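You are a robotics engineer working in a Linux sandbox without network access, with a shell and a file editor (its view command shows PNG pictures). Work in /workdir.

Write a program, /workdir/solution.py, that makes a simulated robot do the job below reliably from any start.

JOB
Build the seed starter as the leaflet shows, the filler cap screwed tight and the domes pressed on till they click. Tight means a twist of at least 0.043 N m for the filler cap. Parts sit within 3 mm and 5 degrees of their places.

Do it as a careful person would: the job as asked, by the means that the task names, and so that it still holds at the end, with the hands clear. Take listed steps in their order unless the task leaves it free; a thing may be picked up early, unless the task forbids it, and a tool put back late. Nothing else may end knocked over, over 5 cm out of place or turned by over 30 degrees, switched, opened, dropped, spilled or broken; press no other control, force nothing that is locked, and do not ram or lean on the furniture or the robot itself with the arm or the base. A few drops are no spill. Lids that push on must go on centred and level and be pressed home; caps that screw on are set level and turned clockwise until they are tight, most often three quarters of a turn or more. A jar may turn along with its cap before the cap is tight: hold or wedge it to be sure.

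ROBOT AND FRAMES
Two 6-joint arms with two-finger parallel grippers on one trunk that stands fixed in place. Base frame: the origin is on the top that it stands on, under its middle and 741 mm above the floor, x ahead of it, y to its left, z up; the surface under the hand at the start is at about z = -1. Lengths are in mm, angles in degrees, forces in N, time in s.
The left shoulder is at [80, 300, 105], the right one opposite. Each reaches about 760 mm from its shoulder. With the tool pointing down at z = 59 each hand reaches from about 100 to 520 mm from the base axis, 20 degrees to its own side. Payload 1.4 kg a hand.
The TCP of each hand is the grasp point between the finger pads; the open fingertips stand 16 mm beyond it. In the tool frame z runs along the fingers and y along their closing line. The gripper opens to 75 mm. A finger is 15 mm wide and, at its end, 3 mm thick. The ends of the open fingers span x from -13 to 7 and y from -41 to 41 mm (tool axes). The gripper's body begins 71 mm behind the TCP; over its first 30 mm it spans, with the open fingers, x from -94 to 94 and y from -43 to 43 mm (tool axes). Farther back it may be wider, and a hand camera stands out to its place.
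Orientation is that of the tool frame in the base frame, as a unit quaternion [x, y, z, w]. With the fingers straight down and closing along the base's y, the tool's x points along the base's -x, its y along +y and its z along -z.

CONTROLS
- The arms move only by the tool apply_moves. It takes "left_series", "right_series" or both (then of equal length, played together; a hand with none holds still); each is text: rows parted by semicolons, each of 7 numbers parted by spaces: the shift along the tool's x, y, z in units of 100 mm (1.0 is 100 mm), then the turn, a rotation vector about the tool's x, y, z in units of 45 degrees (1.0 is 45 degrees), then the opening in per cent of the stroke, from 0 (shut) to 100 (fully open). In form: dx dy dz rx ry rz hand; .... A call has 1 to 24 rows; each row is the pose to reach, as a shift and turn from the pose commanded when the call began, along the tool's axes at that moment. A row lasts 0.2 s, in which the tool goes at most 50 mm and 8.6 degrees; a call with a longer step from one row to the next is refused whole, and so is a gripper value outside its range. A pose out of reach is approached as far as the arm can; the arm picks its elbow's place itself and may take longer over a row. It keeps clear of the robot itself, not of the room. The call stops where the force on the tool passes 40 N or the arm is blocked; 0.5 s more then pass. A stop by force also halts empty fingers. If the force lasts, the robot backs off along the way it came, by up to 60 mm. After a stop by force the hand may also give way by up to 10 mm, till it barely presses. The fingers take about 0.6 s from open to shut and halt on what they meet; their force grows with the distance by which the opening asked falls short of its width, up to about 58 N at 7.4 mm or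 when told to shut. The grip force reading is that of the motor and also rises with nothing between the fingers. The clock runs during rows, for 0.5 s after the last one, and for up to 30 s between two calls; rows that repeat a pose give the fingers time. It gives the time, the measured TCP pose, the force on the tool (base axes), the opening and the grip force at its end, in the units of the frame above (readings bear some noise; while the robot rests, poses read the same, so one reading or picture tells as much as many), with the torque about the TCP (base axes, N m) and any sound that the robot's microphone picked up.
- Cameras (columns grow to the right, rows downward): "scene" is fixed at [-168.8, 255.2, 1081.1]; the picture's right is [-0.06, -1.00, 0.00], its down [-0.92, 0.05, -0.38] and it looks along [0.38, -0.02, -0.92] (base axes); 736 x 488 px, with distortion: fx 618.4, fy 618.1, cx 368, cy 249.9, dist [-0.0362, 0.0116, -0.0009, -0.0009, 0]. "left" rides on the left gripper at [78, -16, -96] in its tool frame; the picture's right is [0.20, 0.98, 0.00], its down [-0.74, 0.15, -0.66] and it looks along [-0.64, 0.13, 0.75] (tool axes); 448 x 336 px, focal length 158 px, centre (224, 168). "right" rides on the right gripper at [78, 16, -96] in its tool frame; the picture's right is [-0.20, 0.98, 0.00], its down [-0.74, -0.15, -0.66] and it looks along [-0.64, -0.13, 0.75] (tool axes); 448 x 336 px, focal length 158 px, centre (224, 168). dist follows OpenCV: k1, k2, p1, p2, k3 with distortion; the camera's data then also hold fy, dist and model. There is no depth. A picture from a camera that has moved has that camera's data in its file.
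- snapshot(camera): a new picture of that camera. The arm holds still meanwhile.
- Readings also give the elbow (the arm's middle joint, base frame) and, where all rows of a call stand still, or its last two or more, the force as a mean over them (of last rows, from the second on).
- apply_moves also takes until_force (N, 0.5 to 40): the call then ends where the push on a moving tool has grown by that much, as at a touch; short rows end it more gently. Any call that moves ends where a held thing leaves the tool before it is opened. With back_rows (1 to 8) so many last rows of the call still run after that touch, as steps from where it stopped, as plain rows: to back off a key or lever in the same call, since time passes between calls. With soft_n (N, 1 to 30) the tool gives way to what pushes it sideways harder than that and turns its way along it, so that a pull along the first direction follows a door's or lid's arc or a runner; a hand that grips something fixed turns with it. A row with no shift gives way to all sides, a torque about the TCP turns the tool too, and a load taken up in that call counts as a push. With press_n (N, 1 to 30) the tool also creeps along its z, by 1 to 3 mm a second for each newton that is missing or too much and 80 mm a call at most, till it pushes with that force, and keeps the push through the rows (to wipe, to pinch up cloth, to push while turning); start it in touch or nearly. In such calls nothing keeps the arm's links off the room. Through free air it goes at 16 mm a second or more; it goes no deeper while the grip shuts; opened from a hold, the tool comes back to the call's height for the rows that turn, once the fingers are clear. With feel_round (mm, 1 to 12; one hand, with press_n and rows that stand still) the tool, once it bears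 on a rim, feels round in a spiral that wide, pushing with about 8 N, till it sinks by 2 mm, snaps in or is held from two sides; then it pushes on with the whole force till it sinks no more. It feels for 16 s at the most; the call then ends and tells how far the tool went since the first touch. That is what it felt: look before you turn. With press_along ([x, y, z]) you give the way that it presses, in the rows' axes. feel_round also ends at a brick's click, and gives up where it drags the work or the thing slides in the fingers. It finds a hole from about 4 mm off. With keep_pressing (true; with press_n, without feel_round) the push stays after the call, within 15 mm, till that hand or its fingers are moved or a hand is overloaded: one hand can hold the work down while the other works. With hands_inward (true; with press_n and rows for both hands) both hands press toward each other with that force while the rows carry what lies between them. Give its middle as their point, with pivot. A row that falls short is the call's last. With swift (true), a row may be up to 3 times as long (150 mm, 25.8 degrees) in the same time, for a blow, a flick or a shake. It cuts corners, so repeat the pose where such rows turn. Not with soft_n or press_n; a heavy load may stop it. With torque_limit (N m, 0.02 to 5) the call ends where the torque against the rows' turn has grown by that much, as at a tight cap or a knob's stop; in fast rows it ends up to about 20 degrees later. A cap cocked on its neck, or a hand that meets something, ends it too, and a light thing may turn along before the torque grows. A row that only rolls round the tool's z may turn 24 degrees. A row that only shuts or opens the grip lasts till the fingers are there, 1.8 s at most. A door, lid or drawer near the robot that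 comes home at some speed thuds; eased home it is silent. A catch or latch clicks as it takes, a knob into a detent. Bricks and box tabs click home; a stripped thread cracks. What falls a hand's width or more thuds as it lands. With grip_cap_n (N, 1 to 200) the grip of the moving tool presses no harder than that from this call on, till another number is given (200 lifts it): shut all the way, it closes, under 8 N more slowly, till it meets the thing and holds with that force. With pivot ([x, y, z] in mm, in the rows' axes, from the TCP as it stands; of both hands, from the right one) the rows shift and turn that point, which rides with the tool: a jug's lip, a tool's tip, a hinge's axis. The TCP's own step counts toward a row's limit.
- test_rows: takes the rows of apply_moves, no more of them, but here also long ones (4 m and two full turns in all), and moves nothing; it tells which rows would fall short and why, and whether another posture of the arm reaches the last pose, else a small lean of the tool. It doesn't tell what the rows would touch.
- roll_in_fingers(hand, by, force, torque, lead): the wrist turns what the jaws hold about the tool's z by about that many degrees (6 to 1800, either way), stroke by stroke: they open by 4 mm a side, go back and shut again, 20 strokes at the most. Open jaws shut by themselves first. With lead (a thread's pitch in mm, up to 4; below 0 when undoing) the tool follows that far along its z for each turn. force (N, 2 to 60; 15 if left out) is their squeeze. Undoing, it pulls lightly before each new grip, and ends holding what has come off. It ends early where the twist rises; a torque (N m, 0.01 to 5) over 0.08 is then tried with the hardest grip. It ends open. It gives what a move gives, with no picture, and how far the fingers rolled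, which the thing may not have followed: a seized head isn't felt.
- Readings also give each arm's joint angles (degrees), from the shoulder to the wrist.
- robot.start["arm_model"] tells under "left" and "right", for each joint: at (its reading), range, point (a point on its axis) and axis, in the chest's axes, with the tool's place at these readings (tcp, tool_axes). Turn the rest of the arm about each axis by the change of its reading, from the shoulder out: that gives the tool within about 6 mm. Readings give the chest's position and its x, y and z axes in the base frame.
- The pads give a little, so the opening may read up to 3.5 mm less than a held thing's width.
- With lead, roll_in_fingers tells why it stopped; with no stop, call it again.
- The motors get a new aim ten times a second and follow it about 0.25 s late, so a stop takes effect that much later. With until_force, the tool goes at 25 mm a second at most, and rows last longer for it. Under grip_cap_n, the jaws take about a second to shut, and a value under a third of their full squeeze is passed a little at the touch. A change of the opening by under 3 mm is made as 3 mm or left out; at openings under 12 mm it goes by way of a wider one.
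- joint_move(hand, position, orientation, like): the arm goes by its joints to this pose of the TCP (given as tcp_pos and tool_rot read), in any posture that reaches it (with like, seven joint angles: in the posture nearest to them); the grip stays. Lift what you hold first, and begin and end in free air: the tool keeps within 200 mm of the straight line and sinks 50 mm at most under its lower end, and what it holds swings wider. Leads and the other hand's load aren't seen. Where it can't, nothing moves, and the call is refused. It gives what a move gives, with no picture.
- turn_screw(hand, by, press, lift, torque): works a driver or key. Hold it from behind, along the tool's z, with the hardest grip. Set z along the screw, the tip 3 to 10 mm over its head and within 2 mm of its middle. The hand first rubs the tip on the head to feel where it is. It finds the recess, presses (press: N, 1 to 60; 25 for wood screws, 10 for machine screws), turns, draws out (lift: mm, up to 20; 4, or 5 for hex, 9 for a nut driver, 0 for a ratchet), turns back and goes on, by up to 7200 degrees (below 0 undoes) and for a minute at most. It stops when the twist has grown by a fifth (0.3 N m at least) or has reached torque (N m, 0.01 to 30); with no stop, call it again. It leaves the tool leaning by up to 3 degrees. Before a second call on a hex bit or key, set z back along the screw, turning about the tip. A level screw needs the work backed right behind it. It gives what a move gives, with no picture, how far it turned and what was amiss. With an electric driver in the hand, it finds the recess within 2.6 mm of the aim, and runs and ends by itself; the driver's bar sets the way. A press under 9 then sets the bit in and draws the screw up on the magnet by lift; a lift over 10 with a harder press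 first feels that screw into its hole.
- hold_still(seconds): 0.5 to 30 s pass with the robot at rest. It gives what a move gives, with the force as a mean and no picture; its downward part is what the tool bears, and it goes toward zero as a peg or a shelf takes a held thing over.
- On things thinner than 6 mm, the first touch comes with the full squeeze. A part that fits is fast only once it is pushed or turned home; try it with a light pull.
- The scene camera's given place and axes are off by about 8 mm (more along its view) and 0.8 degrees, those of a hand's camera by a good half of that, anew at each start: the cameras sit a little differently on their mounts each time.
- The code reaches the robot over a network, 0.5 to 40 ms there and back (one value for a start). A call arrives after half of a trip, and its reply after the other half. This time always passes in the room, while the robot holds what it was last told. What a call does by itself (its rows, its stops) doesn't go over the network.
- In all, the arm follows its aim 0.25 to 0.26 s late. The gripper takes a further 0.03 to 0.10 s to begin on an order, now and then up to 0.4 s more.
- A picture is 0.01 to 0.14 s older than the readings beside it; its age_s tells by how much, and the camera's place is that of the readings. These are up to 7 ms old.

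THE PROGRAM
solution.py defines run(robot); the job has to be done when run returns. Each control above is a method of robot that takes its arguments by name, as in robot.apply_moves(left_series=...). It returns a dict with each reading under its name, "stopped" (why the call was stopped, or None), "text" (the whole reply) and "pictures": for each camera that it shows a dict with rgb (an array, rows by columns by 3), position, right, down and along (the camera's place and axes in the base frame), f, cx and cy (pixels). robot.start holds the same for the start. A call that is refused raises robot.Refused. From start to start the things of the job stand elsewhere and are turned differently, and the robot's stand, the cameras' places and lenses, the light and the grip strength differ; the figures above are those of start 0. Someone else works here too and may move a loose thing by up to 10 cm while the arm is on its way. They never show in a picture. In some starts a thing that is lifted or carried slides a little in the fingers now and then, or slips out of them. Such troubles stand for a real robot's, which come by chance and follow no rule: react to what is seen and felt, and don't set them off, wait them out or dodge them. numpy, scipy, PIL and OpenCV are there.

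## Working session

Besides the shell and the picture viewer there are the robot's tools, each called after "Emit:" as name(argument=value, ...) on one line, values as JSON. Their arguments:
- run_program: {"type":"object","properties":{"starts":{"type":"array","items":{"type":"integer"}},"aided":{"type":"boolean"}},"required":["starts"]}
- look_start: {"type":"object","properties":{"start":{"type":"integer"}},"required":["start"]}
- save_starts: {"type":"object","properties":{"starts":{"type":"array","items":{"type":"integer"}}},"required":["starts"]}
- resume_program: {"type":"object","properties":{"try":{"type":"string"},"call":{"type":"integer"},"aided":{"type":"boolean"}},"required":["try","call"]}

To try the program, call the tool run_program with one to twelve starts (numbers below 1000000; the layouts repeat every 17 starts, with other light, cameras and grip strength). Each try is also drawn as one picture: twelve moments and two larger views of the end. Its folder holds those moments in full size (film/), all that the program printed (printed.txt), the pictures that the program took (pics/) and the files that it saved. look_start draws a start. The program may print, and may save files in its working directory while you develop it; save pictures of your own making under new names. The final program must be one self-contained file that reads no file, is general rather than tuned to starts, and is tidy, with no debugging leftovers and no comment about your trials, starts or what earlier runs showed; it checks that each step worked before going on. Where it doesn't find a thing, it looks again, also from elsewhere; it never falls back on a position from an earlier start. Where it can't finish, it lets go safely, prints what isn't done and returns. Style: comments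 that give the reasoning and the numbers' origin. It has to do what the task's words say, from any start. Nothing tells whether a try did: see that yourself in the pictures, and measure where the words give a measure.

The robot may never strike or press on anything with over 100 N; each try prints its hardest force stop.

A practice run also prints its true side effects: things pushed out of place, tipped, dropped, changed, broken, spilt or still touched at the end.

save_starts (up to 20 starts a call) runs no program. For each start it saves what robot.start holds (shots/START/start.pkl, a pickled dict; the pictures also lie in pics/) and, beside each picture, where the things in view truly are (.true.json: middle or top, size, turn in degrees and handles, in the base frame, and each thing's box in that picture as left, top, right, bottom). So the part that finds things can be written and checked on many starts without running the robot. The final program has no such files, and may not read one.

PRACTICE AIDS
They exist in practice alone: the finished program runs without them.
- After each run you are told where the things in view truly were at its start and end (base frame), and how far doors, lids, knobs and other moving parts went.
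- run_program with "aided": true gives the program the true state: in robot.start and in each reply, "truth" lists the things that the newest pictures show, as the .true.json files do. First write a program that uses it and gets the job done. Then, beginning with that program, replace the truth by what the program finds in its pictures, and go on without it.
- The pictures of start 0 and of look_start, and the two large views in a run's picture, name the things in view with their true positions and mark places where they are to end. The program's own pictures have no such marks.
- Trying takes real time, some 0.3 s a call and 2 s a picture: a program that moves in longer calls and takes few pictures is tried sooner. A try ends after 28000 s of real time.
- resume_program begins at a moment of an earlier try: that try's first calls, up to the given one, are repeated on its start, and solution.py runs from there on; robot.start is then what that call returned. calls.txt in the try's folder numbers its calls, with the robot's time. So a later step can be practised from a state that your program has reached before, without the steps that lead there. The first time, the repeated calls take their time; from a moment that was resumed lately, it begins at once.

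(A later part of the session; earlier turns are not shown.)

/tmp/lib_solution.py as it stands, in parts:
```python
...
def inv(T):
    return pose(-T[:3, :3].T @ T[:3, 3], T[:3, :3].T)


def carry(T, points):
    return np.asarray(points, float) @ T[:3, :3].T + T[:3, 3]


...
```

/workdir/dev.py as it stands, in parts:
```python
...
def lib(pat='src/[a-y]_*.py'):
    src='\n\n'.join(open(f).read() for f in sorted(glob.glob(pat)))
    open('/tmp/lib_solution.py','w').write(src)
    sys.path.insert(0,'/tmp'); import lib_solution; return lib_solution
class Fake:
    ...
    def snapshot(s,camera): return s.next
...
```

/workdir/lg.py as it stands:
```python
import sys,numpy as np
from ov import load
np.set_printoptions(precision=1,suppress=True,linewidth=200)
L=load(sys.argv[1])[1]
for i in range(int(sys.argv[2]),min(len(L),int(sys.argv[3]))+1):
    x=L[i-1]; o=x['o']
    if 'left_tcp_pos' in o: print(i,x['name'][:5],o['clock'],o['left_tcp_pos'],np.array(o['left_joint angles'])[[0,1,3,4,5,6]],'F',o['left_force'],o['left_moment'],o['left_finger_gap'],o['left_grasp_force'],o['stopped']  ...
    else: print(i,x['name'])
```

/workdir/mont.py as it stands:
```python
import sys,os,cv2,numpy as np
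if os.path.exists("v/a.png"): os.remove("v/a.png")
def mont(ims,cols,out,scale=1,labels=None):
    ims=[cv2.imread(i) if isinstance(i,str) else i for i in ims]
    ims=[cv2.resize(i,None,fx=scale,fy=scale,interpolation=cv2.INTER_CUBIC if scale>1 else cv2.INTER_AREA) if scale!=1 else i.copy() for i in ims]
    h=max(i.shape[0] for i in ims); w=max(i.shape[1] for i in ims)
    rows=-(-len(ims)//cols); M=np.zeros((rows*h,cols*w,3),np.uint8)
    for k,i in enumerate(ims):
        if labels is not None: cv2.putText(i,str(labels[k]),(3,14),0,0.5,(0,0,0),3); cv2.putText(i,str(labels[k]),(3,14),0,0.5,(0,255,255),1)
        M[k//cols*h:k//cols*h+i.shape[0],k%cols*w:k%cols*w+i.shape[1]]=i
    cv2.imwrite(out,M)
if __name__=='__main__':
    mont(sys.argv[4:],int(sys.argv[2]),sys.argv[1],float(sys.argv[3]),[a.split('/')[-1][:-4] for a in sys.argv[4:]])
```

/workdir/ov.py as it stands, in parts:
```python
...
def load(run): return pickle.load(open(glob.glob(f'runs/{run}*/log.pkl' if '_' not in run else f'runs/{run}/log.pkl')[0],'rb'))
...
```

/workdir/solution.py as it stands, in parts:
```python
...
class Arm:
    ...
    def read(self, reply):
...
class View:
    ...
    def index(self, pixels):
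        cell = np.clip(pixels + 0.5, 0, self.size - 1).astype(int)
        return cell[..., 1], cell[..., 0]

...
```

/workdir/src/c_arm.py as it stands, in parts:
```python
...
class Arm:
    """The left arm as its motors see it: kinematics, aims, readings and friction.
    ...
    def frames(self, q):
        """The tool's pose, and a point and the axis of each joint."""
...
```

```bash
cd /workdir && python ov.py 015_start1 8-15 -k 3 && python lg.py 015_start1 19 58; python - <<'E'
from ov import load
L=load('015_start4')[1]
for i in (81,83,85): print(L[i]['o']['text'],'\n')
E
python ov.py 015_start1 8-15 -k 3
```

```text
19 snapshot
20 apply 41.0 [404.6, 625.2, 146.5] [-47.1  30.3  63.3  60.3  71.4 -31.4] F [-0.1, 0.1, 2.0] [-0.05, 0.01, -0.1] 32.8 0.1 
21 apply 42.7 [404.9, 625.5, 146.3] [-47.1  30.3  63.4  60.1  71.4 -31.3] F [0.9, 2.1, 4.7] [-0.12, 0.15, -0.05] 18.5 35.8 
22 apply 45.8 [403.7, 623.1, 193.5] [-47.   35.   44.5  74.9  71.5 -31.2] F [-5.0, -5.7, -5.2] [0.01, -0.09, -0.06] 18.5 36.1 
23 snapshot
24 apply 49.8 [435.5, 432.9, 229.1] [-22.3  12.2  69.9  66.7  79.8 -13.7] F [-0.6, -0.1, 1.6] [-0.06, 0.09, -0.05] 18.5 35.6 
25 snapshot
26 apply 52.2 [435.8, 432.4, 214.6] [-21.9  10.8  75.2  62.6  80.3 -14.3] F [4.7, 2.7, 3.7] [-0.13, 0.07, 0.02] 18.5 35.3 
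27 snapshot
28 apply 54.3 [436.6, 432.5, 212.4] [-21.9  10.8  75.7  62.1  80.3 -13.9] F [-2.9, -0.5, 1.7] [-0.03, 0.22, 0.02] 18.5 35.9 
29 apply 56.0 [437.1, 433.4, 214.2] [-21.9  10.6  75.7  61.8  80.5 -13.8] F [-1.9, 0.6, 3.1] [-0.03, 0.18, -0.04] 18.5 35.7 
30 apply 57.7 [439.6, 432.5, 208.1] [-21.9  11.6  75.7  61.7  80.1 -13.5] F [-1.3, -0.7, -0.3] [0.01, 0.1, 0.07] 18.5 36.4 
31 apply 58.8 [439.3, 432.3, 209.8] [-21.9  11.4  75.5  61.8  80.  -13.8] F [4.6, 1.7, 0.8] [0.01, 0.03, 0.35] 18.5 36.3 
32 apply 60.0 [439.3, 432.2, 209.8] [-21.9  11.4  75.5  61.9  79.9 -13.8] F [3.9, 2.6, 0.5] [-0.03, -0.03, 0.36] 18.5 36.0 
33 apply 61.1 [438.9, 432.0, 210.1] [-21.9  11.2  75.7  61.7  79.8 -14. ] F [4.2, 2.8, 0.5] [-0.03, -0.02, 0.35] 18.5 35.8 
34 apply 62.2 [438.8, 431.9, 210.3] [-21.9  11.2  75.7  61.8  79.8 -14.1] F [4.2, 2.7, 0.2] [0.04, 0.0, 0.34] 18.5 35.9 
35 apply 64.0 [440.1, 431.9, 208.6] [-21.9  11.2  76.2  61.1  79.6 -13.8] F [4.7, 3.3, -0.3] [0.03, 0.0, 0.2] 18.5 36.1 
36 apply 65.1 [439.7, 431.8, 208.9] [-22.   11.   76.5  61.   79.6 -13.9] F [5.4, 2.1, -0.6] [0.06, -0.07, 0.19] 18.5 35.2 
37 apply 66.2 [439.4, 432.0, 209.0] [-22.   11.   76.4  61.   79.6 -14. ] F [3.9, 1.3, -2.5] [0.03, -0.14, 0.3] 18.5 35.7 
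38 snapshot
39 apply 67.7 [433.5, 429.2, 209.7] [-22.    6.4  82.8  56.1  79.3 -14.4] F [4.7, 1.5, 2.9] [-0.01, 0.13, 0.21] 18.5 36.1 
40 apply 69.4 [437.0, 429.6, 201.9] [-21.9   7.2  83.6  55.   79.  -14.9] F [-1.2, 0.3, 1.8] [-0.01, 0.1, 0.14] 18.5 35.5 
41 apply 70.5 [435.2, 429.1, 204.9] [-22.    6.2  84.3  54.5  78.9 -15.1] F [6.4, 2.6, -0.2] [-0.04, 0.04, 0.26] 18.5 35.8 
42 apply 72.3 [436.1, 429.8, 204.4] [-21.9   6.2  84.5  54.1  79.  -15.3] F [2.5, 1.1, -3.4] [-0.18, -0.04, 0.14] 18.5 35.5 
43 apply 74.0 [435.8, 430.5, 220.4] [-21.8   4.2  84.2  53.5  79.5 -16.1] F [2.4, 1.1, 1.8] [-0.11, 0.03, -0.01] 18.5 35.8 
44 apply 75.3 [436.2, 432.2, 216.6] [-21.8   4.8  84.2  53.4  80.2 -15.3] F [-3.6, -0.7, 3.4] [-0.03, 0.16, -0.05] 18.5 36.4 
45 apply 76.5 [439.8, 433.2, 216.1] [-21.8   5.6  83.4  53.4  80.5 -13.9] F [-4.5, -2.0, 3.4] [0.01, 0.14, -0.02] 18.5 35.5 
46 apply 77.6 [442.4, 432.5, 215.7] [-21.8   6.1  82.9  53.5  79.9 -13.9] F [-3.5, -0.4, 5.2] [0.12, 0.17, 0.01] 18.5 35.2 
47 apply 79.3 [443.7, 432.0, 215.8] [-21.8   6.4  82.7  53.5  79.2 -15.2] F [-3.3, -0.7, 6.0] [0.05, 0.15, 0.06] 18.3 35.5 
48 apply 80.4 [444.0, 433.0, 215.7] [-21.8   6.4  82.6  53.4  79.4 -15.2] F [-3.0, -1.1, 6.4] [-0.05, 0.08, 0.01] 18.3 35.3 
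49 apply 82.2 [446.5, 433.8, 214.7] [-21.7   7.   82.1  53.4  79.5 -15.3] F [-3.0, -0.9, 8.5] [-0.1, 0.2, 0.03] 18.3 35.6 
50 snapshot
51 apply 84.9 [447.2, 435.3, 217.5] [-22.    3.7  87.2  47.7  79.4 -15.2] F [3.7, -0.7, 6.4] [-0.12, 0.23, 0.01] 18.5 35.5 
52 apply 87.0 [446.6, 435.6, 218.0] [-22.1   0.8  91.8  42.8  79.3 -14.9] F [2.4, 0.2, 6.3] [-0.16, 0.25, 0.02] 18.5 35.6 
53 apply 89.1 [446.3, 436.0, 218.6] [-22.2  -1.9  96.2  37.9  79.3 -14.9] F [2.1, -0.7, 5.7] [-0.15, 0.26, 0.02] 18.5 35.8 
54 apply 91.3 [445.2, 436.2, 219.5] [-22.3  -4.6 100.3  33.3  79.3 -15. ] F [2.7, -0.4, 6.1] [-0.18, 0.28, 0.05] 18.5 35.9 
55 apply 92.8 [446.9, 434.6, 212.9] [-22.1  -3.7 100.4  33.3  79.  -14.3] F [-0.9, -1.5, 13.2] [0.13, 0.23, 0.02] 18.5 35.4 
56 apply 94.3 [449.6, 435.2, 202.4] [-22.1  -2.3 100.6  33.   79.  -13.6] F [0.5, -0.9, 21.6] [0.28, 0.28, -0.02] 18.5 35.9 
57 apply 96.2 [454.7, 433.5, 216.8] [-22.   -3.1  99.8  32.   78.1 -13.5] F [-1.3, -0.2, 2.5] [-0.1, 0.17, -0.03] 18.5 36.6 
58 apply 97.5 [454.7, 433.4, 216.9] [-22.   -3.1  99.8  32.   78.2 -13.5] F [-0.6, 0.6, 1.4] [-0.05, 0.01, -0.04] 27.4 0.0 
clock: 214.2
left_tcp_pos: [386.5, 219.7, 102.5]
left_tool_rot: [0.879, 0.476, 0.027, 0.025]
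left_force: [4.7, -1.5, 2.6]
left_mean force: [4.26, -1.12, 1.82]
left_moment: [0.04, 0.0, 0.04]
left_finger_gap: 75.0
left_grasp_force: 0.0
left_joint angles: [21.4, 7.8, 0.0, 101.7, 66.3, 90.5, -101.7]
left_elbow: [112.0, 279.9, 367.0]
right_tcp_pos: [399.5, -291.7, 122.0]
right_tool_rot: [0.005, 1.0, 0.01, -0.003]
right_force: [0.5, 0.3, 1.0]
right_mean force: [0.25, 0.02, 0.06]
right_moment: [-0.01, 0.03, 0.0]
right_finger_gap: 75.0
right_grasp_force: 0.1
right_joint angles: [0.7, 25.5, 0.0, 74.0, 80.9, 88.8, 1.2]
right_elbow: [194.1, -297.8, 343.1]
chest position: [-0.0, 0.1, 105.2]
chest axes: [[1.0, 0.0, 0.0], [0.0, 1.0, 0.0], [0.0, 0.0, 1.0]]
fingers rolled: 104.0
strokes: 5 

clock: 280.1
left_tcp_pos: [384.7, 216.1, 102.9]
left_tool_rot: [0.934, 0.355, 0.035, 0.033]
left_force: [0.3, -0.2, 3.5]
left_mean force: [0.29, -0.46, 3.04]
left_moment: [0.06, 0.15, 0.06]
left_finger_gap: 74.5
left_grasp_force: 0.0
left_joint angles: [21.1, 4.2, 0.0, 105.9, 64.4, 89.9, -117.2]
left_elbow: [97.0, 285.9, 368.0]
right_tcp_pos: [399.4, -291.6, 122.0]
right_tool_rot: [0.004, 1.0, 0.01, -0.003]
right_force: [0.4, 0.2, 0.2]
right_mean force: [0.18, -0.21, 0.23]
right_moment: [-0.01, 0.04, -0.03]
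right_finger_gap: 75.0
right_grasp_force: 0.0
right_joint angles: [0.7, 25.5, 0.0, 74.0, 80.9, 88.8, 1.2]
right_elbow: [194.1, -297.8, 343.1]
chest position: [-0.0, 0.1, 105.2]
chest axes: [[1.0, 0.0, 0.0], [0.0, 1.0, 0.0], [0.0, 0.0, 1.0]]
fingers rolled: 3.0
strokes: 3 

clock: 344.5
left_tcp_pos: [378.1, 215.8, 103.9]
left_tool_rot: [0.936, 0.351, 0.029, 0.025]
left_force: [0.0, -0.3, 1.5]
left_mean force: [0.34, 0.19, 1.94]
left_moment: [0.01, 0.08, 0.04]
left_finger_gap: 74.6
left_grasp_force: 0.2
left_joint angles: [21.8, 3.7, 0.0, 106.1, 65.7, 90.1, -117.1]
left_elbow: [94.3, 285.9, 368.0]
right_tcp_pos: [399.4, -291.6, 122.0]
right_tool_rot: [0.004, 1.0, 0.01, -0.003]
right_force: [-0.4, -0.2, -0.1]
right_mean force: [-0.11, 0.1, -0.31]
right_moment: [-0.01, 0.0, 0.03]
right_finger_gap: 75.0
right_grasp_force: 0.0
right_joint angles: [0.7, 25.5, 0.0, 74.0, 80.9, 88.8, 1.2]
right_elbow: [194.1, -297.8, 343.1]
chest position: [-0.0, 0.1, 105.2]
chest axes: [[1.0, 0.0, 0.0], [0.0, 1.0, 0.0], [0.0, 0.0, 1.0]]
fingers rolled: 3.0
strokes: 3 
```

View /workdir/v/a.png

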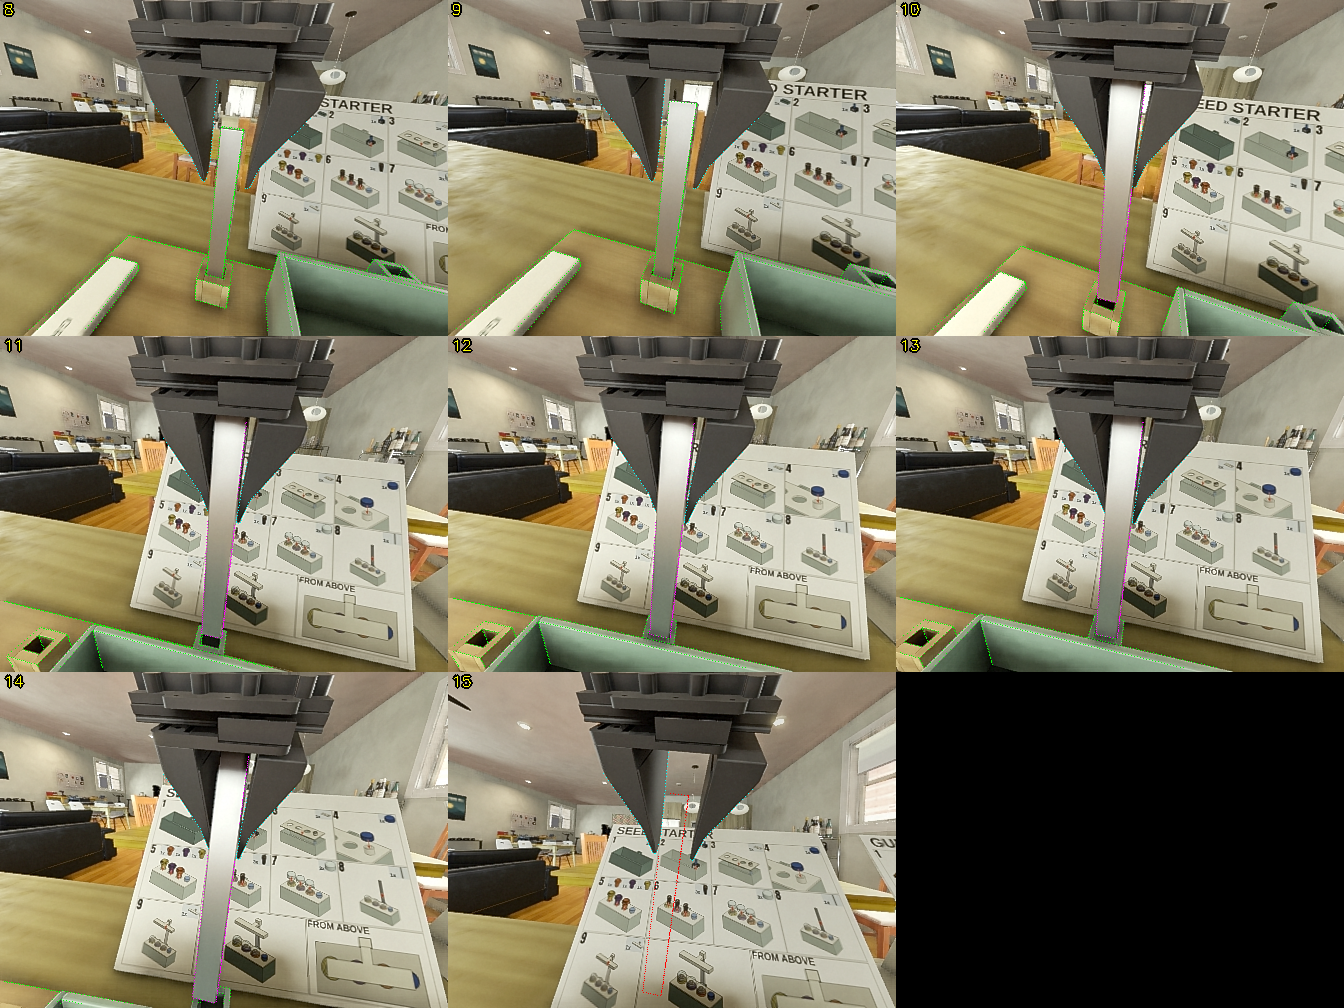

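```bash
cd /workdir && python lg.py 015_start4 78 82; python - <<'E'
import json,glob
for s in (0,1,4):
    f=sorted(glob.glob(f'shots/{s}/**/*scene*.true.json',recursive=True))
    if not f: print(glob.glob(f'shots/{s}/*')); continue
    d=json.load(open(f[0]))
    if s==0: print(json.dumps(d)[:3500])
E
sed -n 78,84p runs/015_start4/calls.txt | cut -c1-200
```

```text
78 snapshot
79 apply 140.4 [376.4, 222.6, 123.5] [13.4 16.2 85.6 72.5 90.3  3.8] F [-1.0, 0.8, 1.7] [0.06, 0.07, 0.03] 34.0 13.9 
80 apply 142.1 [377.4, 222.3, 113.2] [13.4 18.1 85.6 72.4 90.2  3.8] F [-3.9, 2.5, 3.9] [0.04, 0.01, 0.08] 34.0 14.1 
81 snapshot
82 roll_ 214.2 [386.5, 219.7, 102.5] [  21.4    7.8  101.7   66.3   90.5 -101.7] F [4.7, -1.5, 2.6] [0.04, 0.0, 0.04] 75.0 0.0 
{"time_s": 0.0, "things": [{"name": "mini pump", "centre": [218.0, 509.0, 38.0], "size": [34.0, 29.0, 61.0], "yaw": -94.0, "tilt": 0, "foot_top_z": [8.0, 69.0], "box": [199, 266, 223, 289]}, {"name": "pod deck", "centre": [216.0, 327.0, 23.0], "size": [239.0, 105.0, 31.0], "yaw": -94.0, "tilt": 0, "foot_top_z": [8.0, 38.0], "box": [244, 247, 381, 306]}, {"name": "yellow pod basket", "centre": [192.0, 152.0, 36.0], "size": [48.0, 48.0, 52.0], "yaw": -94.0, "tilt": 0, "foot_top_z": [10.0, 62.0], "box": [399, 264, 427, 292]}, {"name": "peat pellet", "centre": [282.0, 145.0, 35.0], "size": [27.0, 27.0, 55.0], "yaw": -94.0, "tilt": 0, "foot_top_z": [8.0, 63.0], "box": [405, 221, 421, 241]}, {"name": "purple pod basket", "centre": [187.0, 89.0, 36.0], "size": [48.0, 48.0, 52.0], "yaw": -94.0, "tilt": 0, "foot_top_z": [10.0, 62.0], "box": [435, 265, 463, 293]}, {"name": "peat pellet", "centre": [278.0, 82.0, 35.0], "size": [27.0, 27.0, 55.0], "yaw": -94.0, "tilt": 0, "foot_top_z": [8.0, 63.0], "box": [440, 222, 456, 242]}, {"name":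 "orange pod basket", "centre": [183.0, 26.0, 36.0], "size": [48.0, 48.0, 52.0], "yaw": -94.0, "tilt": 0, "foot_top_z": [10.0, 62.0], "box": [471, 267, 500, 294]}, {"name": "peat pellet", "centre": [273.0, 20.0, 35.0], "size": [27.0, 27.0, 55.0], "yaw": -94.0, "tilt": 0, "foot_top_z": [8.0, 63.0], "box": [475, 223, 492, 243]}, {"name": "lamp mast", "centre": [409.0, 495.0, 103.0], "size": [19.0, 11.0, 191.0], "yaw": -94.0, "tilt": 0, "foot_top_z": [8.0, 199.0], "box": [195, 130, 227, 182]}, {"name": "lamp head", "centre": [320.0, 591.0, 21.0], "size": [191.0, 93.0, 27.0], "yaw": 176.0, "tilt": 0, "foot_top_z": [8.0, 34.0], "box": [137, 182, 197, 278]}, {"name": "filler cap", "centre": [304.0, 503.0, 15.0], "size": [33.0, 33.0, 14.0], "yaw": -94.0, "tilt": 0, "foot_top_z": [8.0, 22.0], "box": [208, 226, 228, 246]}, {"name": "pod dome", "centre": [373.0, 139.0, 22.0], "size": [47.0, 47.0, 30.0], "yaw": -94.0, "tilt": 0, "foot_top_z": [8.0, 37.0], "box": [399, 181, 424, 207]}, {"name": "pod dome", "centre": [368.0, 76.0, 22.0], "size": [47.0, 47.0, 30.0], "yaw": -94.0, "tilt": 0, "foot_top_z": [8.0, 37.0], "box": [432, 182, 458, 208]}, {"name": "pod dome", "centre": [363.0, 13.0, 22.0], "size": [47.0, 47.0, 30.0], "yaw": -94.0, "tilt": 0, "foot_top_z": [8.0, 37.0], "box": [465, 183, 491, 209]}, {"name": "planter tank", "centre": [364.0, 316.0, 43.0], "size": [239.0, 127.0, 72.0], "yaw": -94.0, "tilt": 0, "foot_top_z": [8.0, 79.0], "box": [246, 165, 382, 236]}, {"name": "guest tray leaflet", "centre": [527.0, -247.0, 132.0], "size": [420.0, 193.0, 265.0], "yaw": -94.0, "tilt": 0, "foot_top_z": [-1.0, 264.0], "box": [488, 3, 729, 167]}]}
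78 138.2 s snapshot
79 140.4 s apply_moves
80 142.1 s apply_moves
81 142.2 s snapshot
82 214.2 s roll_in_fingers
83 214.3 s snapshot
84 280.1 s roll_in_fingers
```

```bash
cd /workdir && python - <<'E'
import json,glob,numpy as np,collections
S=collections.defaultdict(list)
for f in sorted(glob.glob('shots/*/**/*scene*.true.json',recursive=True)):
    d=json.load(open(f))['things']; k=[t for t in d if t['name']=='planter tank'][0]['size'][0]/250
    for t in d: S[t['name']].append(np.r_[t['size'],k])
for n,v in S.items():
    v=np.array(v); print(n,len(v),(v[:,:3]/v[:,3:]).mean(0).round(2),((v[:,:3]-.5)/v[:,3:]).max(0).round(2),((v[:,:3]+.5)/v[:,3:]).min(0).round(2))
E
cat > ex/e10.py <<'E'
import numpy as np, pickle
np.set_printoptions(precision=2,suppress=True,linewidth=200)
def run(robot):
    out=[]
    def rep(tag,o):
        s=f"{tag} j6 {o['left_joint angles'][6]} {o['left_tcp_pos']} F {o['left_force']} M {o['left_moment']} gap {o['left_finger_gap']} {o['left_grasp_force']} {o['stopped'] or ''} {o.get('heard') or ''}"
        out.append(s)
    def truth():
        o=robot.snapshot(camera='left')
        out.append(str([(t['name'],t['centre'],t['yaw'],t['tilt'],t['foot_top_z'],{k:v for k,v in t.items() if k not in('name','centre','yaw','tilt','foot_top_z','size','box')}) for t in o['truth']['things'] if t['name'] in('filler cap','planter tank','pod deck')] if isinstance(o['truth'],dict) else [(t['name'],t['centre'],t['yaw'],t['tilt'],t['foot_top_z'],{k:v for k,v in t.items() if k not in('name','centre','yaw','tilt','foot_top_z','size','box')}) for t in o['truth'] if t['name'] in('filler cap','planter tank','pod deck')]))
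    def roll(a,g,n=2,rest=1,**k):
        rows=[f'0 0 0 0 0 {a*min(i+1,n)/n/45:.5f} {g}' for i in range(n+rest)]
        return robot.apply_moves(left_series=';'.join(rows),**k)
    try:
        truth(); tot=0
        for i in range(5): tot+=20; rep(f'cw {tot}',roll(20,0,3))
        truth()
        for s in range(3):
            rep('open',roll(0,58)); tot-=160; rep(f'back {tot}',roll(-160,58,10)); rep('shut',roll(0,0,grip_cap_n=8))
            for i in range(8):
                tot+=20; rep(f'cw {tot}',roll(20,0,3))
                if i%4==3: truth()
        rep('open',roll(0,58))
    finally:
        open('notes.txt','w').write('\n'.join(out)+'\n')
E
cp ex/e10.py solution.py
```

```text
Traceback (most recent call last):
  File "<stdin>", line 5, in <module>
KeyError: 'size'
```

Emit:
resume_program(try="015_start4", call=81, aided=true)

```text
start 4: the program ran to its end; ended at 201 s after 47 calls; force stops 0; side effects: ss deck is still touched; picture: runs/016_start4/film.png
truly, at the start (base frame, mm): mini pump middle [256.0, 523.0, 35.0], turned -96.0 degrees; pod deck middle [247.0, 333.0, 19.0], turned -96.0 degrees; yellow pod basket middle [215.0, 152.0, 33.0], turned -96.0 degrees; peat pellet middle [309.0, 142.0, 32.0], turned -96.0 degrees; purple pod basket middle [208.0, 87.0, 33.0], turned -96.0 degrees; peat pellet middle [302.0, 76.0, 32.0], turned -96.0 degrees; orange pod basket middle [201.0, 21.0, 33.0], turned -96.0 degrees; peat pellet middle [295.0, 11.0, 32.0], turned -96.0 degrees; lamp mast middle [453.0, 501.0, 103.0], turned -96.0 degrees; lamp head middle [365.0, 604.0, 17.0], turned 174.0 degrees; filler cap middle [345.0, 513.0, 11.0], turned -96.0 degrees; pod dome middle [403.0, 131.0, 19.0], turned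 -96.0 degrees; pod dome middle [396.0, 66.0, 19.0], turned -96.0 degrees; pod dome middle [389.0, 1.0, 19.0], turned -96.0 degrees; planter tank middle [400.0, 317.0, 41.0], turned -96.0 degrees; potting board middle [334.0, 324.0, 20.0], turned -96.0 degrees
truly, at the end (base frame, mm): mini pump middle [256.0, 523.0, 35.0], turned -96.0 degrees; pod deck middle [389.0, 318.0, 87.0], turned -96.0 degrees; yellow pod basket middle [215.0, 152.0, 33.0], turned -96.0 degrees; peat pellet middle [309.0, 142.0, 32.0], turned -96.0 degrees; purple pod basket middle [208.0, 87.0, 33.0], turned -96.0 degrees; peat pellet middle [302.0, 76.0, 32.0], turned -96.0 degrees; orange pod basket middle [201.0, 21.0, 33.0], turned -96.0 degrees; peat pellet middle [295.0, 11.0, 32.0], turned -96.0 degrees; lamp mast middle [453.0, 501.0, 103.0], turned -96.0 degrees; lamp head middle [365.0, 604.0, 17.0], turned 174.0 degrees; filler cap middle [379.0, 224.0, 99.0], turned 88.0 degrees; pod dome middle [403.0, 131.0, 19.0], turned -96.0 degrees; pod dome middle [396.0, 66.0, 19.0], turned -96.0 degrees; pod dome middle [389.0, 1.0, 19.0], turned -96.0 degrees; planter tank middle [400.0, 317.0, 41.0], turned -96.0 degrees; potting board middle [334.0, 324.0, 20.0], turned -96.0 degrees
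```

```bash
cd /workdir && cat runs/016_start4/notes.txt | cut -c1-260; python - <<'E'
import json,glob,numpy as np,collections
S=collections.defaultdict(list)
for f in sorted(glob.glob('shots/*/**/*scene*.true.json',recursive=True)):
    d=json.load(open(f))['things']; k=[t for t in d if t['name']=='planter tank'][0]['size'][0]/250
    for t in d:
        if 'size' in t and 'leaf' not in t['name']: S[t['name'].split()[-1]].append(np.r_[t['size'],k])
for n,v in S.items():
    v=np.array(v); print(n,len(v),(v[:,:3]/v[:,3:]).mean(0).round(2))
E
```

```text
[('pod deck', [388.0, 318.0, 87.0], -96.0, 0, [71.0, 103.0], {}), ('filler cap', [378.0, 224.0, 103.0], -157.0, 0, [95.0, 110.0], {}), ('planter tank', [400.0, 317.0, 41.0], -96.0, 0, [3.0, 78.0], {})]
cw 20 j6 -13.0 [378.3, 222.1, 112.8] F [-1.7, 1.7, 3.9] M [0.02, -0.07, 0.1] gap 34.0 14.2  
cw 40 j6 -30.7 [379.1, 221.5, 112.8] F [2.6, -1.1, 10.9] M [-0.1, -0.06, 0.06] gap 34.2 15.2  
cw 60 j6 -49.0 [379.5, 221.1, 112.6] F [3.1, -1.2, 10.8] M [-0.09, 0.12, 0.05] gap 34.2 15.8  
cw 80 j6 -67.8 [379.8, 220.6, 112.5] F [2.0, -1.4, 9.1] M [0.0, 0.07, 0.02] gap 34.2 15.5  
cw 100 j6 -87.0 [380.0, 220.1, 112.2] F [0.3, -0.9, 9.8] M [-0.02, 0.0, 0.07] gap 34.3 15.9  
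[('pod deck', [389.0, 318.0, 87.0], -96.0, 0, [71.0, 103.0], {}), ('filler cap', [378.0, 224.0, 102.0], 104.0, 0, [94.0, 109.0], {}), ('planter tank', [400.0, 317.0, 41.0], -96.0, 0, [3.0, 78.0], {})]
open j6 -87.7 [378.4, 220.9, 105.9] F [1.4, -0.4, 1.8] M [0.08, 0.07, 0.06] gap 43.4 0.1  
back -60 j6 54.4 [386.2, 224.8, 100.2] F [5.1, 1.8, 4.7] M [0.0, 0.02, -0.15] gap 43.5 1.5  
shut j6 55.6 [382.6, 226.5, 99.7] F [3.0, 1.4, 2.9] M [-0.04, -0.05, -0.08] gap 33.7 6.7  
cw -40 j6 40.4 [382.2, 225.0, 99.7] F [-3.9, 1.3, -0.4] M [0.07, -0.01, 0.1] gap 33.7 6.8  
cw -20 j6 22.3 [383.6, 223.0, 99.9] F [-3.0, 0.6, 0.5] M [0.12, 0.07, 0.1] gap 33.7 6.5  
cw 0 j6 4.4 [384.0, 220.6, 100.0] F [-3.5, -0.2, -0.2] M [0.12, 0.01, 0.09] gap 33.7 6.6  
cw 20 j6 -13.1 [384.0, 218.8, 100.2] F [-2.9, 1.4, -0.9] M [-0.02, -0.07, 0.07] gap 33.7 6.6  
[('pod deck', [388.0, 318.0, 87.0], -97.0, 0, [71.0, 104.0], {}), ('filler cap', [377.0, 224.0, 102.0], 42.0, 0, [94.0, 109.0], {}), ('planter tank', [400.0, 317.0, 41.0], -96.0, 0, [3.0, 78.0], {})]
cw 40 j6 -30.5 [385.2, 216.6, 100.0] F [3.2, -0.9, 2.4] M [-0.05, -0.06, 0.1] gap 33.7 6.7  
cw 60 j6 -48.3 [384.3, 214.7, 100.1] F [3.3, -3.0, 4.7] M [0.01, -0.09, 0.1] gap 33.5 6.0  
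cw 80 j6 -66.8 [382.0, 213.5, 100.4] F [3.2, -3.0, 3.7] M [0.04, -0.02, 0.11] gap 33.5 5.4  
cw 100 j6 -86.6 [379.0, 213.7, 100.4] F [1.9, -3.8, 5.0] M [0.01, -0.05, 0.1] gap 33.5 5.8  
[('pod deck', [389.0, 318.0, 87.0], -96.0, 0, [71.0, 103.0], {}), ('filler cap', [379.0, 225.0, 101.0], -33.0, 0, [93.0, 108.0], {}), ('planter tank', [400.0, 317.0, 41.0], -96.0, 0, [3.0, 78.0], {})]
open j6 -87.5 [381.6, 212.6, 100.7] F [3.4, -2.1, 2.8] M [-0.05, 0.05, 0.08] gap 43.5 0.4  
back -60 j6 54.6 [385.2, 223.2, 100.1] F [3.9, 2.1, 5.2] M [-0.01, 0.02, -0.13] gap 43.7 1.2  
shut j6 55.8 [381.3, 224.7, 99.2] F [3.3, 0.9, 3.3] M [0.1, 0.06, -0.09] gap 33.3 11.9  
cw -40 j6 40.6 [380.6, 224.0, 100.2] F [-2.6, 0.3, 0.7] M [0.08, 0.2, 0.08] gap 33.3 12.0  
cw -20 j6 22.6 [381.4, 222.9, 100.4] F [-3.6, 1.4, -0.6] M [0.13, 0.08, 0.12] gap 33.3 11.8  
cw 0 j6 4.9 [381.7, 221.1, 101.0] F [-4.8, 1.6, -0.7] M [0.17, 0.03, 0.09] gap 33.3 10.7  
cw 20 j6 -13.1 [382.2, 219.9, 101.1] F [-3.0, 1.1, -0.1] M [-0.05, -0.05, 0.07] gap 33.3 11.5  
[('pod deck', [388.0, 318.0, 89.0], -96.0, 2, [71.0, 107.0], {}), ('filler cap', [377.0, 224.0, 102.0], -73.0, 2, [94.0, 110.0], {}), ('planter tank', [400.0, 317.0, 41.0], -96.0, 0, [3.0, 78.0], {})]
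cw 40 j6 -30.1 [383.1, 217.4, 100.2] F [4.1, -1.0, 1.7] M [-0.02, 0.09, 0.11] gap 33.3 10.9  
cw 60 j6 -48.4 [382.1, 216.3, 99.7] F [5.9, -1.8, 3.9] M [-0.05, 0.3, 0.17] gap 33.3 11.4  
cw 80 j6 -66.9 [380.3, 215.3, 100.1] F [3.4, -2.8, 4.7] M [-0.07, 0.22, 0.13] gap 33.3 11.3  
cw 100 j6 -86.6 [378.3, 215.3, 100.1] F [1.8, -3.1, 4.9] M [-0.01, 0.19, 0.1] gap 33.3 12.1  
[('pod deck', [388.0, 318.0, 87.0], -97.0, 0, [71.0, 103.0], {}), ('filler cap', [377.0, 224.0, 100.0], -151.0, 0, [92.0, 107.0], {}), ('planter tank', [400.0, 317.0, 41.0], -96.0, 0, [3.0, 78.0], {})]
open j6 -87.5 [379.6, 215.1, 100.5] F [2.7, -1.7, 3.0] M [-0.01, 0.1, 0.07] gap 43.4 0.1  
back -60 j6 54.3 [386.6, 224.5, 100.0] F [4.0, 1.6, 5.2] M [-0.07, -0.03, -0.09] gap 43.5 0.8  
shut j6 55.7 [383.0, 226.6, 99.5] F [5.2, 1.1, 5.2] M [0.01, 0.12, -0.1] gap 33.7 7.2  
cw -40 j6 40.3 [382.5, 224.8, 99.7] F [-2.7, 2.1, 0.2] M [0.0, 0.1, 0.08] gap 33.5 6.8  
cw -20 j6 22.1 [383.3, 222.7, 99.7] F [-2.6, 1.0, -0.2] M [0.01, 0.02, 0.11] gap 33.5 6.3  
cw 0 j6 4.6 [383.8, 220.6, 99.8] F [-5.1, 1.6, 0.4] M [0.09, -0.08, 0.09] gap 33.5 6.9  
cw 20 j6 -13.4 [384.9, 219.2, 99.9] F [-0.9, -0.1, 0.4] M [0.01, -0.05, 0.08] gap 33.5 6.2  
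[('pod deck', [389.0, 318.0, 87.0], -96.0, 0, [71.0, 103.0], {}), ('filler cap', [378.0, 224.0, 99.0], 165.0, 0, [92.0, 107.0], {}), ('planter tank', [400.0, 317.0, 41.0], -96.0, 0, [3.0, 78.0], {})]
cw 40 j6 -30.8 [385.1, 216.7, 99.9] F [3.3, -2.1, 3.0] M [0.03, -0.09, 0.11] gap 33.5 6.9  
cw 60 j6 -48.5 [383.9, 214.9, 100.0] F [1.9, -3.0, 3.4] M [0.07, -0.16, 0.04] gap 33.5 6.5  
cw 80 j6 -67.0 [381.8, 213.8, 100.2] F [2.0, -3.2, 4.3] M [0.0, -0.07, 0.11] gap 33.5 6.8  
cw 100 j6 -86.2 [379.4, 213.6, 100.4] F [1.4, -3.3, 4.4] M [0.01, -0.06, 0.13] gap 33.5 6.3  
[('pod deck', [389.0, 318.0, 87.0], -96.0, 0, [71.0, 103.0], {}), ('filler cap', [379.0, 224.0, 99.0], 88.0, 0, [91.0, 106.0], {}), ('planter tank', [400.0, 317.0, 41.0], -96.0, 0, [3.0, 78.0], {})]
open j6 -87.3 [381.2, 213.3, 101.0] F [3.1, -1.9, 3.5] M [-0.03, 0.02, 0.09] gap 43.5 0.6  
pump 14 [36.02 29.94 64.05]
deck 20 [250.   109.89  32.02]
basket 55 [50.09 50.09 54.96]
pellet 58 [28.31 28.31 58.01]
mast 19 [ 20.17  11.95 199.83]
head 20 [199.82  97.26  27.95]
cap 18 [34.94 34.94 15.05]
dome 60 [49.04 49.04 30.99]
tank 20 [250.   133.25  75.03]
board 16 [699.44 299.6   51.08]
```

```bash
cd /workdir && python - <<'E'
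from dev import *
from ov import load
S=lib('src/[a-f]_*.py')
start,L=load('015_start4')
a=S.Arm(Fake(start))
T,P,A=a.frames(a.q)
print(S.carry(S.inv(T),P), A@T[:3,:3])
print(start['arm_model']['left'])
E
tail -3 runs/016_start4/calls.txt
```

```text
[[ 340.46   11.98   48.87]
 [ 320.22   10.61    8.11]
 [ 207.95    2.88 -230.73]
 [ -43.99   -1.88 -240.21]
 [ -83.53   -0.73 -166.23]
 [ -44.05   -0.01 -130.93]] [[ 0.01  0.02  1.  ]
 [-0.02  1.   -0.02]
 [-0.02  1.   -0.02]
 [-0.02  1.   -0.02]
 [-1.   -0.02  0.  ]
 [ 0.    0.   -1.  ]]
{'at': [0.8, 24.83, 0.01, 76.43, 78.43, 88.58, 1.01], 'range': [[-148.0, 173.0], [-88.0, 118.0], [0.0, 0.0], [2.0, 175.0], [-88.0, 88.0], [2.0, 178.0], [-118.0, 118.0]], 'point': [[60.0, 300.0, -40.9], [80.0, 299.7, 0.0], [80.0, 299.7, 0.0], [190.9, 298.2, 239.6], [442.8, 294.6, 250.6], [482.7, 294.1, 176.8], [443.4, 293.8, 141.3]], 'axis': [[0.0, 0.0, -1.0], [0.0139, 0.9999, 0.0], [0.0, 0.0, 0.0], [0.0139, 0.9999, 0.0], [0.0139, 0.9999, 0.0], [0.9999, -0.0139, 0.0053], [-0.005, 0.0248, 0.9997]], 'slides': [False, False, False, False, False, False, False], 'tcp': [400.0, 290.4, 10.2], 'tool_axes': [[-1.0, -0.0038, -0.0049], [-0.0036, 0.9997, -0.0248], [0.005, -0.0248, -0.9997]]}
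126 200.0 s apply_moves
127 200.1 s snapshot
128 201.2 s apply_moves
```

```bash
cd /workdir && python - <<'E'
s=open('ex/e10.py').read()
a=s.index('        truth(); tot=0'); b=s.index('    finally')
s=s[:a]+'''        tot=0
        for g in (8,12,20,40):
            tot-=160; rep(f'back {tot}',roll(-160,58,10)); rep('shut',roll(0,0,grip_cap_n=g))
            for i in range(8):
                tot+=20; rep(f'cw {tot}',roll(20,0,3))
                if i%4==3: truth()
            rep('open',roll(0,58))
'''+s[b:]
open('solution.py','w').write(s)
E
```

```text
(no output)
```

Emit:
resume_program(try="016_start4", call=128, aided=true)

```text
start 4: the program ran to its end; ended at 275 s after 52 calls; force stops 0; side effects: ss cap is still touched; picture: runs/017_start4/film.png
truly, at the start (base frame, mm): mini pump middle [256.0, 523.0, 35.0], turned -96.0 degrees; pod deck middle [247.0, 333.0, 19.0], turned -96.0 degrees; yellow pod basket middle [215.0, 152.0, 33.0], turned -96.0 degrees; peat pellet middle [309.0, 142.0, 32.0], turned -96.0 degrees; purple pod basket middle [208.0, 87.0, 33.0], turned -96.0 degrees; peat pellet middle [302.0, 76.0, 32.0], turned -96.0 degrees; orange pod basket middle [201.0, 21.0, 33.0], turned -96.0 degrees; peat pellet middle [295.0, 11.0, 32.0], turned -96.0 degrees; lamp mast middle [453.0, 501.0, 103.0], turned -96.0 degrees; lamp head middle [365.0, 604.0, 17.0], turned 174.0 degrees; filler cap middle [345.0, 513.0, 11.0], turned -96.0 degrees; pod dome middle [403.0, 131.0, 19.0], turned -96.0 degrees; pod dome middle [396.0, 66.0, 19.0], turned -96.0 degrees; pod dome middle [389.0, 1.0, 19.0], turned -96.0 degrees; planter tank middle [400.0, 317.0, 41.0], turned -96.0 degrees; potting board middle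 [334.0, 324.0, 20.0], turned -96.0 degrees
truly, at the end (base frame, mm): mini pump middle [255.0, 523.0, 35.0], turned -96.0 degrees; pod deck middle [384.0, 317.0, 87.0], turned -98.0 degrees; yellow pod basket middle [215.0, 152.0, 33.0], turned -96.0 degrees; peat pellet middle [309.0, 141.0, 32.0], turned -96.0 degrees; purple pod basket middle [208.0, 86.0, 33.0], turned -96.0 degrees; peat pellet middle [302.0, 76.0, 32.0], turned -96.0 degrees; orange pod basket middle [201.0, 21.0, 33.0], turned -96.0 degrees; peat pellet middle [295.0, 11.0, 32.0], turned -96.0 degrees; lamp mast middle [453.0, 501.0, 103.0], turned -96.0 degrees; lamp head middle [364.0, 604.0, 17.0], turned 174.0 degrees; filler cap middle [370.0, 223.0, 99.0], turned 68.0 degrees; pod dome middle [403.0, 131.0, 19.0], turned -96.0 degrees; pod dome middle [396.0, 66.0, 19.0], turned -96.0 degrees; pod dome middle [389.0, 1.0, 19.0], turned -96.0 degrees; planter tank middle [395.0, 315.0, 41.0], turned -98.0 degrees; guest tray leaflet middle [541.0, -252.0, 127.0], turned -96.0 degrees
```

```bash
cd /workdir && cat runs/017_start4/notes.txt | sed "s/, {})/)/g; s/\.0,/,/g; s/\.0\]/]/g" | cut -c1-260
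```

```text
back -160 j6 54.3 [388.3, 226.1, 100.1] F [4.8, 4, 4.8] M [0, 0.01, -0.11] gap 43.7 1.1  
shut j6 55.5 [384.6, 229.3, 99.7] F [4.7, 2.1, 4.9] M [0.06, 0.08, -0.08] gap 32.1 5.5  
cw -140 j6 39.8 [386.9, 228, 100] F [-2.9, 1.6, 0.4] M [0.12, 0.07, 0.12] gap 30.6 3.6  
cw -120 j6 21.9 [391.6, 224.8, 100.3] F [-0.8, 1.3, -0.1] M [0.04, 0.04, 0.05] gap 27.9 4.2  
cw -100 j6 4.2 [394.7, 219, 101.9] F [-2, 0.8, -1.8] M [0.09, 0.02, 0.06] gap 23.5 4.0 stopped in row 4 (left hand): the held thing left the tool; the commanded pose is now the measured one 
cw -80 j6 -11.9 [400.5, 214, 102.3] F [1.1, -1.3, 0.4] M [0.06, -0.01, 0.08] gap 9.2 1.2  
[('pod deck', [388, 318, 87], -96, 0, [71, 103]), ('filler cap', [377, 224, 99], 75, 0, [91, 106]), ('planter tank', [400, 316, 41], -96, 0, [3, 78])]
cw -60 j6 -30.1 [403.3, 213.9, 100.7] F [5.9, -1.8, 1.7] M [-0.01, 0.01, 0.05] gap 0.0 42.3  
cw -40 j6 -48.0 [403.1, 211.3, 100.6] F [4.8, -3.1, 3.4] M [-0.05, 0, 0.05] gap 0.0 42.3  
cw -20 j6 -66.9 [402.3, 211, 100.6] F [4.3, -3.2, 2.7] M [-0.07, -0.06, 0.06] gap 0.0 42.2  
cw 0 j6 -86.6 [402.1, 212.3, 100.6] F [4.1, -2.7, 3] M [-0.08, -0.04, 0.05] gap 0.0 41.9  
[('pod deck', [388, 318, 87], -96, 0, [71, 103]), ('filler cap', [377, 224, 99], 82, 0, [91, 106]), ('planter tank', [400, 316, 41], -96, 0, [3, 78])]
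open j6 -88.0 [418.9, 207.2, 106.8] F [4.9, -2.8, 1.2] M [0.02, 0.08, 0.07] gap 42.7 0.1  
back -160 j6 55.5 [401.4, 227.6, 102] F [5, 2.5, 4.2] M [-0.08, 0.02, -0.16] gap 43.4 1.3  
shut j6 56.6 [391.8, 237.5, 99.9] F [4.5, 3.3, 4.4] M [0.03, 0.09, -0.08] gap 0.0 42.2  
cw -140 j6 40.8 [393.7, 234.6, 102.1] F [-3.2, 2.8, -2.7] M [0.06, 0.09, 0.06] gap 0.0 42.4  
cw -120 j6 23.0 [397, 228.9, 103.8] F [-3.2, 1.4, -1.6] M [0.09, 0.08, 0.06] gap 0.0 42.6  
cw -100 j6 5.4 [399, 226.1, 104.1] F [-2.8, 1.4, -2.9] M [0.06, 0.08, 0.08] gap 0.0 42.0  
cw -80 j6 -12.4 [400.5, 223.5, 105] F [-2.1, 1.2, -0.5] M [0.05, -0.13, 0.02] gap 0.0 42.0  
[('pod deck', [386, 317, 87], -97, 0, [71, 103]), ('filler cap', [375, 223, 99], 70, 0, [91, 106]), ('planter tank', [398, 316, 41], -97, 0, [3, 78])]
cw -60 j6 -30.0 [403.1, 221.4, 104.4] F [4.5, -0.5, 1.2] M [0.02, -0.09, 0.03] gap 0.0 41.9  
cw -40 j6 -48.2 [401.7, 220.2, 100.4] F [4.8, -1.6, 2.7] M [0.02, -0.1, 0.07] gap 0.0 42.1  
cw -20 j6 -66.9 [400.7, 220.2, 100.3] F [3.7, -1.6, 1.7] M [0.06, -0.01, 0.09] gap 0.0 42.8  
cw 0 j6 -86.5 [401.9, 220.3, 100.4] F [4.7, -2, 2.1] M [0.05, -0.03, 0.03] gap 0.0 41.7  
[('pod deck', [386, 318, 87], -97, 0, [71, 103]), ('filler cap', [375, 224, 99], 70, 0, [91, 106]), ('planter tank', [398, 316, 41], -97, 0, [3, 78])]
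open j6 -87.9 [419.4, 213.6, 106.2] F [6.5, -1.6, 2.6] M [0.03, 0.11, 0.04] gap 42.8 0.0  
back -160 j6 55.4 [400.6, 226.5, 101.8] F [4.5, 3, 3.4] M [-0.09, 0.03, -0.14] gap 43.5 0.9  
shut j6 57.5 [397.1, 226.2, 101.1] F [4.3, 0, 0.9] M [0.05, 0.06, -0.06] gap 0.0 42.9  
cw -140 j6 40.9 [396.1, 223.5, 102.8] F [-5, 0.8, -2.4] M [0.04, -0.07, 0.07] gap 0.0 42.4  
cw -120 j6 23.3 [396.6, 221.8, 103.8] F [-2.1, 0.2, -1.7] M [0.08, 0.04, 0.05] gap 0.0 41.7  
cw -100 j6 5.5 [396.8, 221.3, 103.3] F [-2.7, 1.3, -1.5] M [0.04, 0.04, 0.02] gap 0.0 42.8  
cw -80 j6 -12.2 [398.3, 220.4, 103.9] F [-3.2, 1.8, -1.3] M [-0.04, -0.08, 0.07] gap 0.0 42.8  
[('pod deck', [385, 317, 87], -98, 0, [71, 103]), ('filler cap', [372, 223, 99], 69, 0, [91, 106]), ('planter tank', [397, 315, 41], -97, 0, [3, 78])]
cw -60 j6 -30.0 [401, 218.5, 102.6] F [2.4, -0.3, 1.7] M [-0.06, -0.06, 0.03] gap 0.0 42.4  
cw -40 j6 -48.2 [399.5, 217.5, 100.3] F [5.2, -2.6, 3.1] M [0.02, 0.05, 0.04] gap 0.0 42.1  
cw -20 j6 -66.8 [398.7, 217.7, 100.4] F [4.3, -1.5, 3.6] M [-0.05, -0.02, 0.05] gap 0.0 42.3  
cw 0 j6 -86.0 [398.5, 217.5, 100.3] F [2.9, -1.9, 4.3] M [-0.08, -0.05, 0.06] gap 0.0 41.9  
[('pod deck', [385, 317, 87], -97, 0, [71, 103]), ('filler cap', [372, 224, 99], 69, 0, [91, 106]), ('planter tank', [397, 315, 41], -97, 0, [3, 78])]
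open j6 -87.6 [417.1, 210.8, 106] F [4.6, -2, 2] M [-0.02, 0.1, 0.07] gap 42.8 0.2  
back -160 j6 55.6 [400.3, 225.9, 101.9] F [5.2, 2.1, 5.4] M [-0.02, 0, -0.14] gap 43.4 0.8  
shut j6 57.4 [396.9, 225.4, 101.1] F [3.3, 0.9, 1.4] M [0.07, 0.04, -0.02] gap 0.0 42.3  
cw -140 j6 41.1 [395.4, 223.2, 102.8] F [-3.4, -0.2, -1.8] M [0.1, 0.05, 0.09] gap 0.0 42.3  
cw -120 j6 22.9 [395.6, 222.7, 103] F [-5.4, 1.5, -1.4] M [0.01, -0.11, 0.07] gap 0.0 42.2  
cw -100 j6 5.3 [395.8, 221.9, 102.7] F [-5.3, 2.2, -3] M [0.01, -0.06, 0.06] gap 0.0 42.3  
cw -80 j6 -12.2 [397.1, 220.9, 103.4] F [-2.9, 1.6, -2.5] M [-0.03, -0.08, 0.06] gap 0.0 42.6  
[('pod deck', [384, 316, 87], -98, 0, [71, 103]), ('filler cap', [371, 223, 99], 69, 0, [91, 106]), ('planter tank', [396, 315, 41], -98, 0, [3, 78])]
cw -60 j6 -30.1 [399, 219.5, 101.7] F [4.7, -0.3, 1] M [-0.03, -0.01, 0.05] gap 0.0 42.1  
cw -40 j6 -48.0 [398.3, 217.7, 100.3] F [4.2, -2.5, 3.7] M [0.03, 0, 0.03] gap 0.0 42.4  
cw -20 j6 -67.1 [397.4, 218, 100.3] F [5.4, -2.7, 2.9] M [0.02, 0.02, 0.08] gap 0.0 42.1  
cw 0 j6 -86.2 [397.9, 218, 100.4] F [3.7, -2.2, 4.5] M [0, -0.03, 0.01] gap 0.0 42.3  
[('pod deck', [384, 317, 87], -98, 0, [71, 103]), ('filler cap', [371, 223, 99], 69, 0, [91, 106]), ('planter tank', [396, 315, 41], -98, 0, [3, 78])]
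open j6 -87.5 [415.9, 211.7, 107.3] F [5.7, -2.2, 2.5] M [0.01, 0.08, 0.08] gap 42.8 0.2  
```

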